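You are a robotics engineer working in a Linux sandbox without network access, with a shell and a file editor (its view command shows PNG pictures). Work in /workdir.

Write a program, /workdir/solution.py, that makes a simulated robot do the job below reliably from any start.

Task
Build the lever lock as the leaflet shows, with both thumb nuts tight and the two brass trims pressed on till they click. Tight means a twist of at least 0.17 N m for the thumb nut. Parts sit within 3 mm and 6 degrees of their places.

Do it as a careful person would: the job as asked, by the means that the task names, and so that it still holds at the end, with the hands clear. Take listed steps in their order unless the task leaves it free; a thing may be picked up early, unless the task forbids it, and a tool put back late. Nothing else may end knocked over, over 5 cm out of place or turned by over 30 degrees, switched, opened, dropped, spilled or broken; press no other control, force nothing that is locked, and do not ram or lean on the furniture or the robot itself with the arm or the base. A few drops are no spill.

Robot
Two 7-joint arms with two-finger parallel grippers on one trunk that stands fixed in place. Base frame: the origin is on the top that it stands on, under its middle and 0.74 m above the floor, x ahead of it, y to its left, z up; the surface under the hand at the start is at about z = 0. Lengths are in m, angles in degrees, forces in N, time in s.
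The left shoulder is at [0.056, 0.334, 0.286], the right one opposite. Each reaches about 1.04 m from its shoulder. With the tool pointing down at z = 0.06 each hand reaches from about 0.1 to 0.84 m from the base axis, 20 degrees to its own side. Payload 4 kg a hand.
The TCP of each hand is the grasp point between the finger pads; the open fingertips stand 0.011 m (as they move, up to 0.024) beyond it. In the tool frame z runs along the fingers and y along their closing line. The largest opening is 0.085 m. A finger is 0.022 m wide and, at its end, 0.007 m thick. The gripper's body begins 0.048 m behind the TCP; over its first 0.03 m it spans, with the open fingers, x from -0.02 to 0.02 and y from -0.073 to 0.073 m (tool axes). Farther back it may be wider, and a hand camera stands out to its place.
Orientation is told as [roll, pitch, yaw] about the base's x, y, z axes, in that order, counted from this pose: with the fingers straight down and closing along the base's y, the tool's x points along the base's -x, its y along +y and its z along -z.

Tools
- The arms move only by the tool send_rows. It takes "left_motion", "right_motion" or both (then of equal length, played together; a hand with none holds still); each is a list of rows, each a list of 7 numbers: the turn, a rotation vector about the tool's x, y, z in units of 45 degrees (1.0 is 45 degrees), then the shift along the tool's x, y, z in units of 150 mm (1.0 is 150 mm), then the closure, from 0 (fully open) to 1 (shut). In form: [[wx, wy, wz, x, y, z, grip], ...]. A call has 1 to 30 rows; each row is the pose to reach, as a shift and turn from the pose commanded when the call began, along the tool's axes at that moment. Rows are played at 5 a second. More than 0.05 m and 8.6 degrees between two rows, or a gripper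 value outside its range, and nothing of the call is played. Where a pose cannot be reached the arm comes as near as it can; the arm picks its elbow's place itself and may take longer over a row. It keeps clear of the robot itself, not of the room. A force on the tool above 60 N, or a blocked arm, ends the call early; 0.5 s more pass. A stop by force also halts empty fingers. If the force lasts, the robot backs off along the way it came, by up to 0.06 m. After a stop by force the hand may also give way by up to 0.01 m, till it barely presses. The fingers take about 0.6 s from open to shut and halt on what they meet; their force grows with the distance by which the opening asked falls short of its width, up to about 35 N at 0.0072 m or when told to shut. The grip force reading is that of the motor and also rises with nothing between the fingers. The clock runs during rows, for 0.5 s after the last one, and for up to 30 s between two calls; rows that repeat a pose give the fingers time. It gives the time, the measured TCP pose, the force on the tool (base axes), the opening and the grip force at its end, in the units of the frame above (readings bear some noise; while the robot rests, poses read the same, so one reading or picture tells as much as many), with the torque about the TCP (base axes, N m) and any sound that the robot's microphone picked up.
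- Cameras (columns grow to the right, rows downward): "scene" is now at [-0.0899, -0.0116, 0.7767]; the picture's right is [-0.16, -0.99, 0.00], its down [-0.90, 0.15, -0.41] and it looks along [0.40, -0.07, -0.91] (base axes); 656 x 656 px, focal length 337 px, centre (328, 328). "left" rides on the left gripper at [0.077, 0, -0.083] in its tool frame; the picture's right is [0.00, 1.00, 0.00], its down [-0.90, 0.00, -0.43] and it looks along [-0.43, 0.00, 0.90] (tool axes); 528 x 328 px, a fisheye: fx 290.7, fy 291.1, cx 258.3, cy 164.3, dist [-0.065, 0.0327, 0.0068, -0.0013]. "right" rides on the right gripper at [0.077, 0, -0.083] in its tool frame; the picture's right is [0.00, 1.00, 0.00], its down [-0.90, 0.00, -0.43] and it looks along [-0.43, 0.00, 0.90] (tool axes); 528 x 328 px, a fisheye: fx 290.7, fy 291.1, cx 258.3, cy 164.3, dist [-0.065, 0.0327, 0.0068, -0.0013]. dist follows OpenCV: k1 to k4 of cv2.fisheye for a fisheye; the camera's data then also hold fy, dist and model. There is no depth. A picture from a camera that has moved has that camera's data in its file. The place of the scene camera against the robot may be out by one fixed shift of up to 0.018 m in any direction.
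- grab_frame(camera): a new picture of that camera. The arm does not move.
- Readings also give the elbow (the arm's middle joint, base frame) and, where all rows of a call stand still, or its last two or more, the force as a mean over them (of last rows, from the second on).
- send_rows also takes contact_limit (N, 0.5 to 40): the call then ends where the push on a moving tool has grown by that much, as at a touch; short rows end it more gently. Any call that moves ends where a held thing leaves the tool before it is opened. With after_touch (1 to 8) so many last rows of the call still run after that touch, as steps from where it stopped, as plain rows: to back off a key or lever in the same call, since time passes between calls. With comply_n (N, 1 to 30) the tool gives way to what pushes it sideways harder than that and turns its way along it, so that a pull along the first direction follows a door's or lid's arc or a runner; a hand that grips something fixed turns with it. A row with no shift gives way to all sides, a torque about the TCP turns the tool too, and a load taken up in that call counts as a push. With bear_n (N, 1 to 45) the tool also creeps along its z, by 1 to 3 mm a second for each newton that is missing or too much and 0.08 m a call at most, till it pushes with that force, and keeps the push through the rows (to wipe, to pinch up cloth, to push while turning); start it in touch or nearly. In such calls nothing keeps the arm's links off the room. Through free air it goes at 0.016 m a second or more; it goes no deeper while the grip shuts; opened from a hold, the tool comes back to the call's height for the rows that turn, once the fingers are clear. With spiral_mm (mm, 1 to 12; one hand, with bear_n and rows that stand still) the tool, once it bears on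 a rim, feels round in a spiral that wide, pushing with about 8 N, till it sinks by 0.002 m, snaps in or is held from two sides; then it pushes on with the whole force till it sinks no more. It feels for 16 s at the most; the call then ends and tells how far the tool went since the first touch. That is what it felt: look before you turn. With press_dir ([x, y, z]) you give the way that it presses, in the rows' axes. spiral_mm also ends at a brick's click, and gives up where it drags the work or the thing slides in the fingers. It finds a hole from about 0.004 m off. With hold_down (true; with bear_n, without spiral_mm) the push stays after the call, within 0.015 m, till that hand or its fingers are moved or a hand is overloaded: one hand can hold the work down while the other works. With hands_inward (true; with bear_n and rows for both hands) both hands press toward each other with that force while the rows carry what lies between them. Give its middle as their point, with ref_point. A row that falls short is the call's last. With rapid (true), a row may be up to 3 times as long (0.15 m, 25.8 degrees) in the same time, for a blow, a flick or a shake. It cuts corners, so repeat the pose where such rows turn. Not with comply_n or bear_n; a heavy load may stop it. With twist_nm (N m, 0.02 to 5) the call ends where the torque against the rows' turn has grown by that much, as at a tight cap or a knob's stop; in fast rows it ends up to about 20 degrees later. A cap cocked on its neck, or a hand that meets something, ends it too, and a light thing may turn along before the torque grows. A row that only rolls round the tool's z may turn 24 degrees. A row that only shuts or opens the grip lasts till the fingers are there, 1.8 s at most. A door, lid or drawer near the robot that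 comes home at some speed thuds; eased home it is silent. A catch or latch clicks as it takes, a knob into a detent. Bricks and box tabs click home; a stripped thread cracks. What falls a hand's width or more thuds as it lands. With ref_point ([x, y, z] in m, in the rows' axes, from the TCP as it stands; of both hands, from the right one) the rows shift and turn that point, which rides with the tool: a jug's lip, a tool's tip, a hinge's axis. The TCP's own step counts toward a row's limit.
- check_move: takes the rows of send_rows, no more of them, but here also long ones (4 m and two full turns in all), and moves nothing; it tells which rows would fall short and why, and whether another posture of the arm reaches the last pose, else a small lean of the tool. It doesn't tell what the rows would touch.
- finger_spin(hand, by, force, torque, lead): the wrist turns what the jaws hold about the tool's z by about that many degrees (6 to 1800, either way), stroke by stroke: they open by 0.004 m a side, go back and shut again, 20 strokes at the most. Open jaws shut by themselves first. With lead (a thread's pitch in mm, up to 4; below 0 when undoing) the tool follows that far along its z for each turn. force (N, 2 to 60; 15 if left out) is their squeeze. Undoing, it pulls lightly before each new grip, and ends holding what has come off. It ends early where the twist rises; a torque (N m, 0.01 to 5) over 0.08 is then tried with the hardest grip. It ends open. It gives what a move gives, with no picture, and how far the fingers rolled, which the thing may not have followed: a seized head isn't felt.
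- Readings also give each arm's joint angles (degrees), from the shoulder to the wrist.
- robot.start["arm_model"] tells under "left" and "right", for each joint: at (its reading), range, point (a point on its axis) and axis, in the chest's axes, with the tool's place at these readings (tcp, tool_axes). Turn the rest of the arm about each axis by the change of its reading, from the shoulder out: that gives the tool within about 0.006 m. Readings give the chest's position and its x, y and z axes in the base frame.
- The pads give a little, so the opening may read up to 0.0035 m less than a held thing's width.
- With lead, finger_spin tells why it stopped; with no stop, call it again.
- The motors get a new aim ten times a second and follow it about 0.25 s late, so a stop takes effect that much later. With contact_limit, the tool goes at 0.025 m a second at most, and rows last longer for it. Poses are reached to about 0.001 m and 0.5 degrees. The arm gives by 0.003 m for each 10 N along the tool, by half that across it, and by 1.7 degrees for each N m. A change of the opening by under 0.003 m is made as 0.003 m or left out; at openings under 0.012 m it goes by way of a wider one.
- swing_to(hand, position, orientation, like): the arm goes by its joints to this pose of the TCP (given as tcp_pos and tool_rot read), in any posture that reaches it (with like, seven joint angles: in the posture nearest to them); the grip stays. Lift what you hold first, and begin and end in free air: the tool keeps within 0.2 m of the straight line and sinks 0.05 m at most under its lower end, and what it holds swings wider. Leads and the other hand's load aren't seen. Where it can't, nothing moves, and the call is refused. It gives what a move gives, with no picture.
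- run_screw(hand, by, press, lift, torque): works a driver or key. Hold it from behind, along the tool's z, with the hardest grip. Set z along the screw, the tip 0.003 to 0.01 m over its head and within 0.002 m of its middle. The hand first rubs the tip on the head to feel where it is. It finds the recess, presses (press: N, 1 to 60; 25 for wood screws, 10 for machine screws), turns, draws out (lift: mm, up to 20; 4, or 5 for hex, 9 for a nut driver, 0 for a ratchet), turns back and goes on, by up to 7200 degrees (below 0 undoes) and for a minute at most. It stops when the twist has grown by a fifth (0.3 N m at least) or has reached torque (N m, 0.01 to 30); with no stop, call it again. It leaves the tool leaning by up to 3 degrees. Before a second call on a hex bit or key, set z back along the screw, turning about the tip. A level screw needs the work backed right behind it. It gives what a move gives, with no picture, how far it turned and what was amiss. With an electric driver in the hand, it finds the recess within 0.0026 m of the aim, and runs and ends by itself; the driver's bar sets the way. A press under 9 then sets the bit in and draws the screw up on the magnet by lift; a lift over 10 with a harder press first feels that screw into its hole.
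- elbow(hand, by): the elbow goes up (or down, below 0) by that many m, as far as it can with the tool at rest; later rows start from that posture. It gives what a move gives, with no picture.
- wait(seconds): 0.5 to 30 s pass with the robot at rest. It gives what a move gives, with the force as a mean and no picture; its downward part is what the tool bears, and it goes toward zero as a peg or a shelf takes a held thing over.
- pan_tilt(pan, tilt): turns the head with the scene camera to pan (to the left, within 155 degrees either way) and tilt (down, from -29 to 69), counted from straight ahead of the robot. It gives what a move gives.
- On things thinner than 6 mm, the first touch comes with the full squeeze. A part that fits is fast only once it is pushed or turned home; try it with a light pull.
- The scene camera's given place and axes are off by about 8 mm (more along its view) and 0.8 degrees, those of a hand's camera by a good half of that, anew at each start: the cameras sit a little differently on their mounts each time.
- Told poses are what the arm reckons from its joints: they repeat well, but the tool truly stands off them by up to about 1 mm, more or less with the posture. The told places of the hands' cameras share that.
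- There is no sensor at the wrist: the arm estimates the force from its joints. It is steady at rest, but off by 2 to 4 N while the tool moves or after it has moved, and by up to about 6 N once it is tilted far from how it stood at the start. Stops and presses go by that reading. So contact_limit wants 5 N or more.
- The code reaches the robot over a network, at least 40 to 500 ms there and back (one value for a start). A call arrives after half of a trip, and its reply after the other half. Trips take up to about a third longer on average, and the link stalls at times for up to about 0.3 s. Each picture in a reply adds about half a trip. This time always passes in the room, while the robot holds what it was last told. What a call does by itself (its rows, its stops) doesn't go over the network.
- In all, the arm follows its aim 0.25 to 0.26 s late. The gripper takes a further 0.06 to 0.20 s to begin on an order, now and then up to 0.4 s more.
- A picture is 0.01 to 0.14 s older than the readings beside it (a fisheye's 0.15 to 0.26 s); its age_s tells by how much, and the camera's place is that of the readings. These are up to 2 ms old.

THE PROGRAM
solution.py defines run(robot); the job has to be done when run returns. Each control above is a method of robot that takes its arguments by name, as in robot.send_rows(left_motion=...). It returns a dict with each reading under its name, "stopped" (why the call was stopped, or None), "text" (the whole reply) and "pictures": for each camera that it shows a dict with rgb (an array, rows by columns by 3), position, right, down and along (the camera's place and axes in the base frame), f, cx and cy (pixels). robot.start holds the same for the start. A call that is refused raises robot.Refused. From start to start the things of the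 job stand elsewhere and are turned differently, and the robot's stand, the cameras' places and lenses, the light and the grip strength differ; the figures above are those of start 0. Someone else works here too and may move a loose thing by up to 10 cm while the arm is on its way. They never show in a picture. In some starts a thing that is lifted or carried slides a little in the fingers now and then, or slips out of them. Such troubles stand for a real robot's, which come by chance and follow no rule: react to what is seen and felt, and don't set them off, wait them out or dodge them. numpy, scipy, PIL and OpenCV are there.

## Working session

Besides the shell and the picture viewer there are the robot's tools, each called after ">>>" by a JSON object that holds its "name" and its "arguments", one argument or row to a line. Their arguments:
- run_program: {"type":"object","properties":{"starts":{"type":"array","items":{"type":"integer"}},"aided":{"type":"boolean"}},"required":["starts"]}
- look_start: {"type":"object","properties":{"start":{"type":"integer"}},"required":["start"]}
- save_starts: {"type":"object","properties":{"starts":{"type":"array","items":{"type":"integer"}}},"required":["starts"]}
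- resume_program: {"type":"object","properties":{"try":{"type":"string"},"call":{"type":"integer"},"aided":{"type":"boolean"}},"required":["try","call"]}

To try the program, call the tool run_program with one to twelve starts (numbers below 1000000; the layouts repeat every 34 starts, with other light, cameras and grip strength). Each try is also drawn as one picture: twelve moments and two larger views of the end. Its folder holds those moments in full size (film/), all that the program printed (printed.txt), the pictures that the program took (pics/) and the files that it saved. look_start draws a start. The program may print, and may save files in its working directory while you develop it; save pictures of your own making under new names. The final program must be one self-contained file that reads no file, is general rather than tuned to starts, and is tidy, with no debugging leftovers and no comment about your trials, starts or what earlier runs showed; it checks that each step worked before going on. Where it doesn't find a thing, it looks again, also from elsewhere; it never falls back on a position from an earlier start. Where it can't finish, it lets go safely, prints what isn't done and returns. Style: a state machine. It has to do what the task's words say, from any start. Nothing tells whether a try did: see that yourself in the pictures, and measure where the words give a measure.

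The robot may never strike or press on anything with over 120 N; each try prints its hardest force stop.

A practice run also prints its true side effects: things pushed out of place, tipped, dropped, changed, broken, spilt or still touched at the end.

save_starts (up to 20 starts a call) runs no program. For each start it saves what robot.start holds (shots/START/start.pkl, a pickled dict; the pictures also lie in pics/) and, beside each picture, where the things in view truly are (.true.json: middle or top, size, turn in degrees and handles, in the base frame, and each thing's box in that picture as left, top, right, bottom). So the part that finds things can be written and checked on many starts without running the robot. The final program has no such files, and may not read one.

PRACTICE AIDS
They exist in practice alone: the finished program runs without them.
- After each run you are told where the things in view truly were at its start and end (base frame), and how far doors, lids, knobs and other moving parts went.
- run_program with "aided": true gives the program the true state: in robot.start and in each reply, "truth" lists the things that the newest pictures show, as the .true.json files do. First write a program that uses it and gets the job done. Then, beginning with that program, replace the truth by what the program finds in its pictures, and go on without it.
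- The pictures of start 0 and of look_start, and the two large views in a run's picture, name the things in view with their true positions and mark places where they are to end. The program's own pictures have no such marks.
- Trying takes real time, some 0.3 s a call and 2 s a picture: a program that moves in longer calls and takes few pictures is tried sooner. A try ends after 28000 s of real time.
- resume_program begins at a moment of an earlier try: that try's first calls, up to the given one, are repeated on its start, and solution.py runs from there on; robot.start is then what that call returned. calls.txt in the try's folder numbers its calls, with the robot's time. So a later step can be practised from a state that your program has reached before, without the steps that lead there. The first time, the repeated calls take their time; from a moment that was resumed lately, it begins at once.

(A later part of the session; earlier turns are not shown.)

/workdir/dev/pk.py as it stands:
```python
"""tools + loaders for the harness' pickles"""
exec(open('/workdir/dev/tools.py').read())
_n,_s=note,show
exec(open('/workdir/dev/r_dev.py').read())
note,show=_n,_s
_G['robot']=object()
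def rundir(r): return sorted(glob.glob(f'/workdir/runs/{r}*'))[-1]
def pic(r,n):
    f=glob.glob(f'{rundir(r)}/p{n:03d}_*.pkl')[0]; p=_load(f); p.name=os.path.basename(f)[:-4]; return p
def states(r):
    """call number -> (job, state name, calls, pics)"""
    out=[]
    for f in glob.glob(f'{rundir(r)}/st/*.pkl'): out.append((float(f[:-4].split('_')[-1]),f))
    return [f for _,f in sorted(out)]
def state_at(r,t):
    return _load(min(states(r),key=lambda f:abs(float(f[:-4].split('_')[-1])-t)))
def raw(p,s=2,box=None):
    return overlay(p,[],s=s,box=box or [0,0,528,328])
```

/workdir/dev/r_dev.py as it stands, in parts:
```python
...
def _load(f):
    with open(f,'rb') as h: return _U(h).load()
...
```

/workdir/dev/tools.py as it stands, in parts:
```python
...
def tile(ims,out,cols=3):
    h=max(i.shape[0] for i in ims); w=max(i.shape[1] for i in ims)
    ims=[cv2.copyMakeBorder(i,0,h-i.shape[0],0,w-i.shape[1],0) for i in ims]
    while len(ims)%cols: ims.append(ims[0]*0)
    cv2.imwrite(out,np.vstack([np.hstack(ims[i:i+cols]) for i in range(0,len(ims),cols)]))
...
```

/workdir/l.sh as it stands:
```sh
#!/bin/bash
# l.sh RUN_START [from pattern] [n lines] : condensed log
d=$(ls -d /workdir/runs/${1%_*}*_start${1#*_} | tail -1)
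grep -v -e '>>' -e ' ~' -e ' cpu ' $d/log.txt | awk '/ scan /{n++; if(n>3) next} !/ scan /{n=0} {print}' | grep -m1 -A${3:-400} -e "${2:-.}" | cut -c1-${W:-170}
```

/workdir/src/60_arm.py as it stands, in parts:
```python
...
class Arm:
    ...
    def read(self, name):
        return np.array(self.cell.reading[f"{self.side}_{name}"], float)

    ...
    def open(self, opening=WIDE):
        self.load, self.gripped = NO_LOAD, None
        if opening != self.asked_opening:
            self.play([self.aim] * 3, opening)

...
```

View /workdir/v/a.png

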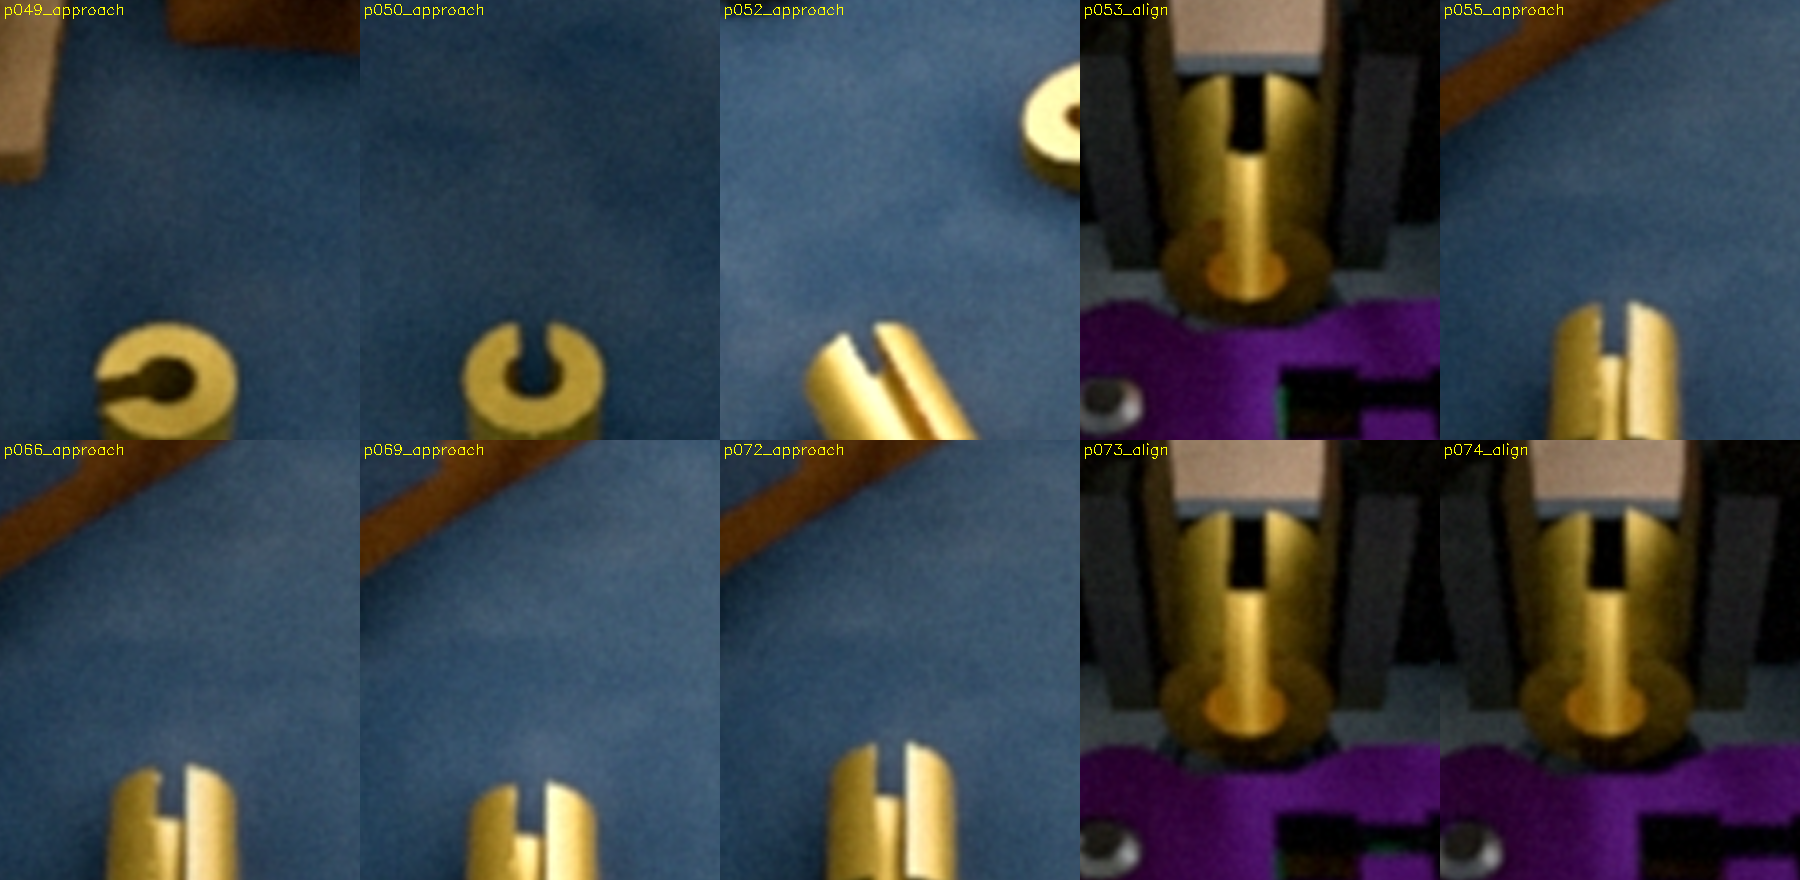

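```bash
cd /workdir; ./l.sh 026_136 "plan clear plate" 22 | grep -v -e ' held ' | cut -c1-150; grep -B3 'TROUBLE.*slipped' runs/02[46]*/log.txt | grep -e '!!' -e '>>' | cut -c6-200; cat > dev/tmp.py <<'E'
exec(open('/workdir/dev/pk.py').read())
fs=sorted(glob.glob(rundir('026_start136')+'/p*.pkl'))
print([os.path.basename(f)[:-4] for f in fs[-14:]])
ims=[]
for f in [g for g in fs if 'seek' in g][-2:]+fs[-2:]:
    p=_load(f); p.name=os.path.basename(f); ims.append(raw(p,1.5))
tile(ims,'v/a.png',cols=2)
E
OMP_NUM_THREADS=1 python dev/tmp.py
```

```text
401 774s plan clear plate left 2.30 True 0.00 0.00 2.23 0.07
403 781s REFUSED swing_to swing_to was refused: it found no way there; nothing moved {'hand': 'left', 'position': [0.222, -0.352, 0.14], 'orientation'
404 781s TROUBLE approach swing_to was refused: it found no way there; nothing moved
405 783s plan clear plate left 2.30 True 0.00 0.00 2.23 0.07
405 783s REFUSED swing_to swing_to was refused: it found no way there; nothing moved {'hand': 'left', 'position': [0.222, -0.352, 0.14], 'orientation'
406 783s TROUBLE approach swing_to was refused: it found no way there; nothing moved
407 786s plan clear plate right 4.52 True 20.00 20.00 2.19 1.73
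410 795s close look 0.91 [-0.02 -0.16 -0.00] [-0.00 0.00 -0.08]
413 802s down [0.48 0.22 0.25] 23.80 24.00
414 803s closed 14.00 13.80 [-1.50 -0.60 1.60]
420 812s TROUBLE carry it slipped out of the right hand
426 822s scan 61 58 []
426 822s plan clear plate right 1.57 True 5.00 5.00 1.05 0.51
429 830s close look 0.54 [1.43 -0.68 0.00] [-0.00 0.00 0.15]
433 837s down [-0.05 -0.05 4.38] 23.80 23.60
433 837s TROUBLE grasp the fingers met something beside it
436 844s plan clear plate left 0.82 True 0.00 0.00 0.74 0.07
439 850s close look 0.44 [-6.07 0.57 0.00] [-0.00 -0.00 0.38]
443 858s down [-0.22 0.54 3.81] 23.80 24.00
443 858s TROUBLE grasp the fingers met something beside it
446 866s plan clear plate right 1.48 True 5.00 5.00 0.97 0.51
449 870s close look 0.62 [6.09 -0.96 0.00] [0.00 -0.00 0.31]
024_start104/log.txt-179 424s >> carry 3
024_start104/log.txt-180 424s !! send_rows stopped in row 1 (right hand): the held thing left the tool; the commanded pose is now the measured one []
026_start136/log.txt-150 357s >> carry 4
026_start136/log.txt-154 364s !! swing_to stopped (right hand): the held thing left the tool; the commanded pose is now the measured one []
026_start136/log.txt-415 805s >> carry 13
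026_start136/log.txt-420 812s !! swing_to stopped (right hand): the held thing left the tool; the commanded pose is now the measured one []
026_start143/log.txt-121 291s >> carry 3
026_start143/log.txt-125 297s !! swing_to stopped (left hand): the held thing left the tool; the commanded pose is now the measured one []
026_start143/log.txt-384 744s >> carry 12
026_start143/log.txt-387 748s !! swing_to stopped (left hand): the held thing left the tool; the commanded pose is now the measured one []
['p050_approach', 'p051_approach', 'p052_approach', 'p053_seek', 'p054_approach', 'p055_approach', 'p056_approach', 'p057_seek', 'p058_approach', 'p059_approach', 'p060_approach', 'p061_seek', 'p062_approach', 'p063_seek']
```

View /workdir/v/a.png

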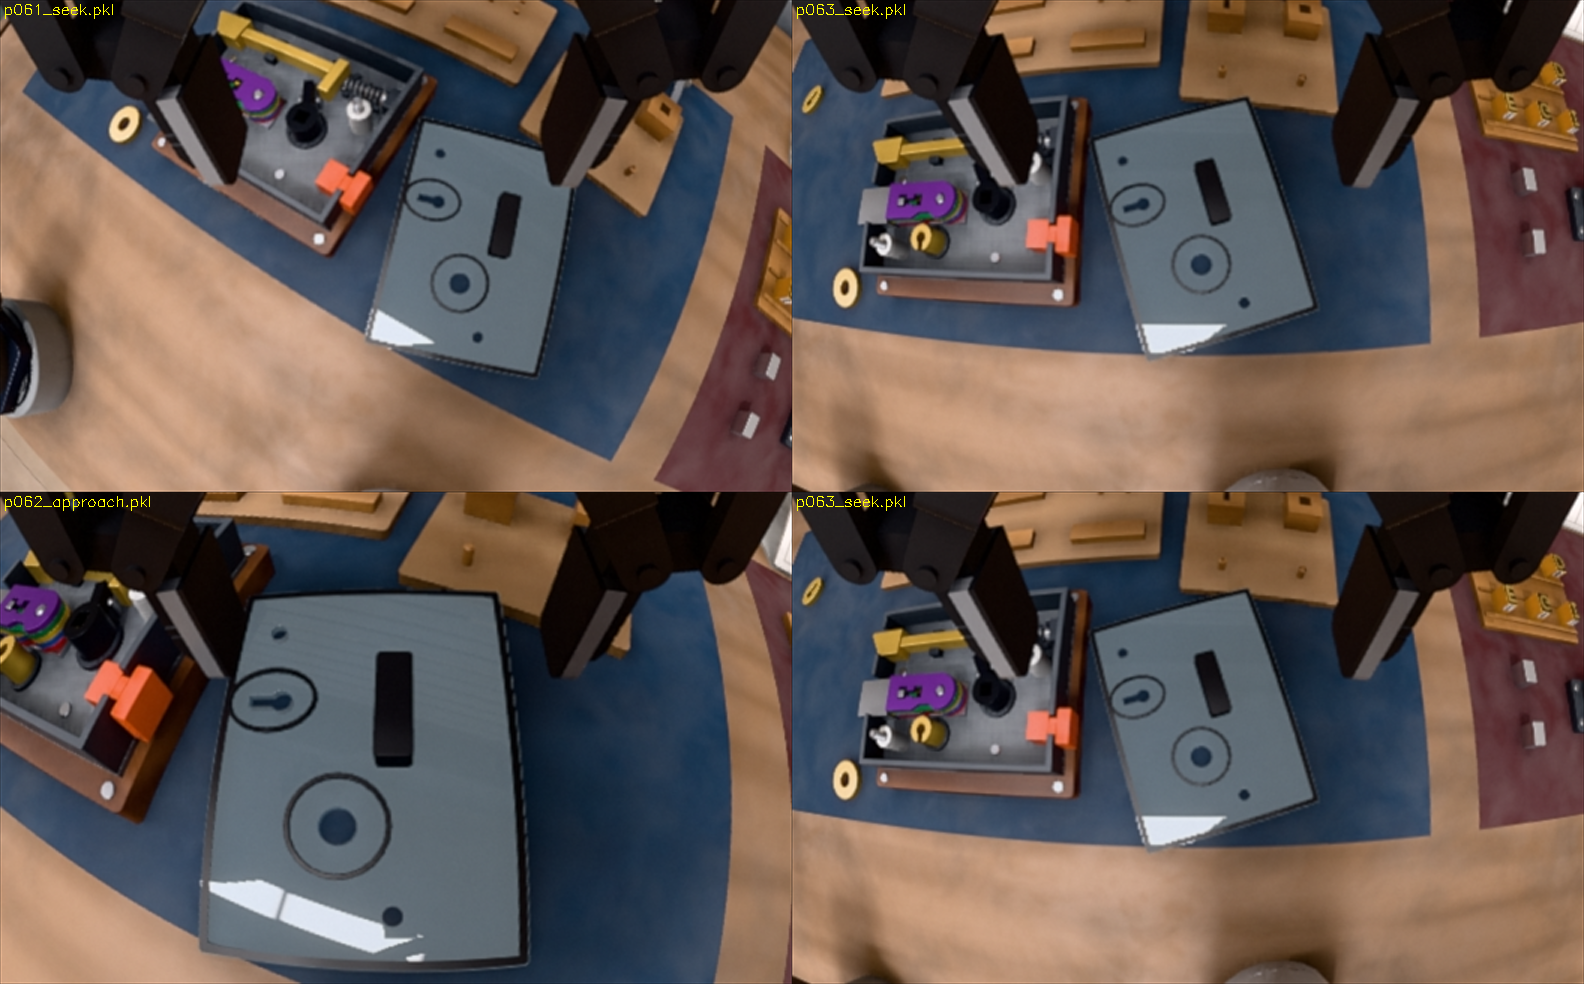

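```bash
cd /workdir && wc -l src/*.py
```

```text
   287 src/10_geometry.py
   103 src/20_shapes.py
   156 src/25_parts.py
   317 src/30_pictures.py
   302 src/40_finding.py
   291 src/50_limb.py
   214 src/60_arm.py
    62 src/65_views.py
   219 src/70_planning.py
   402 src/80_job.py
  2353 total
```

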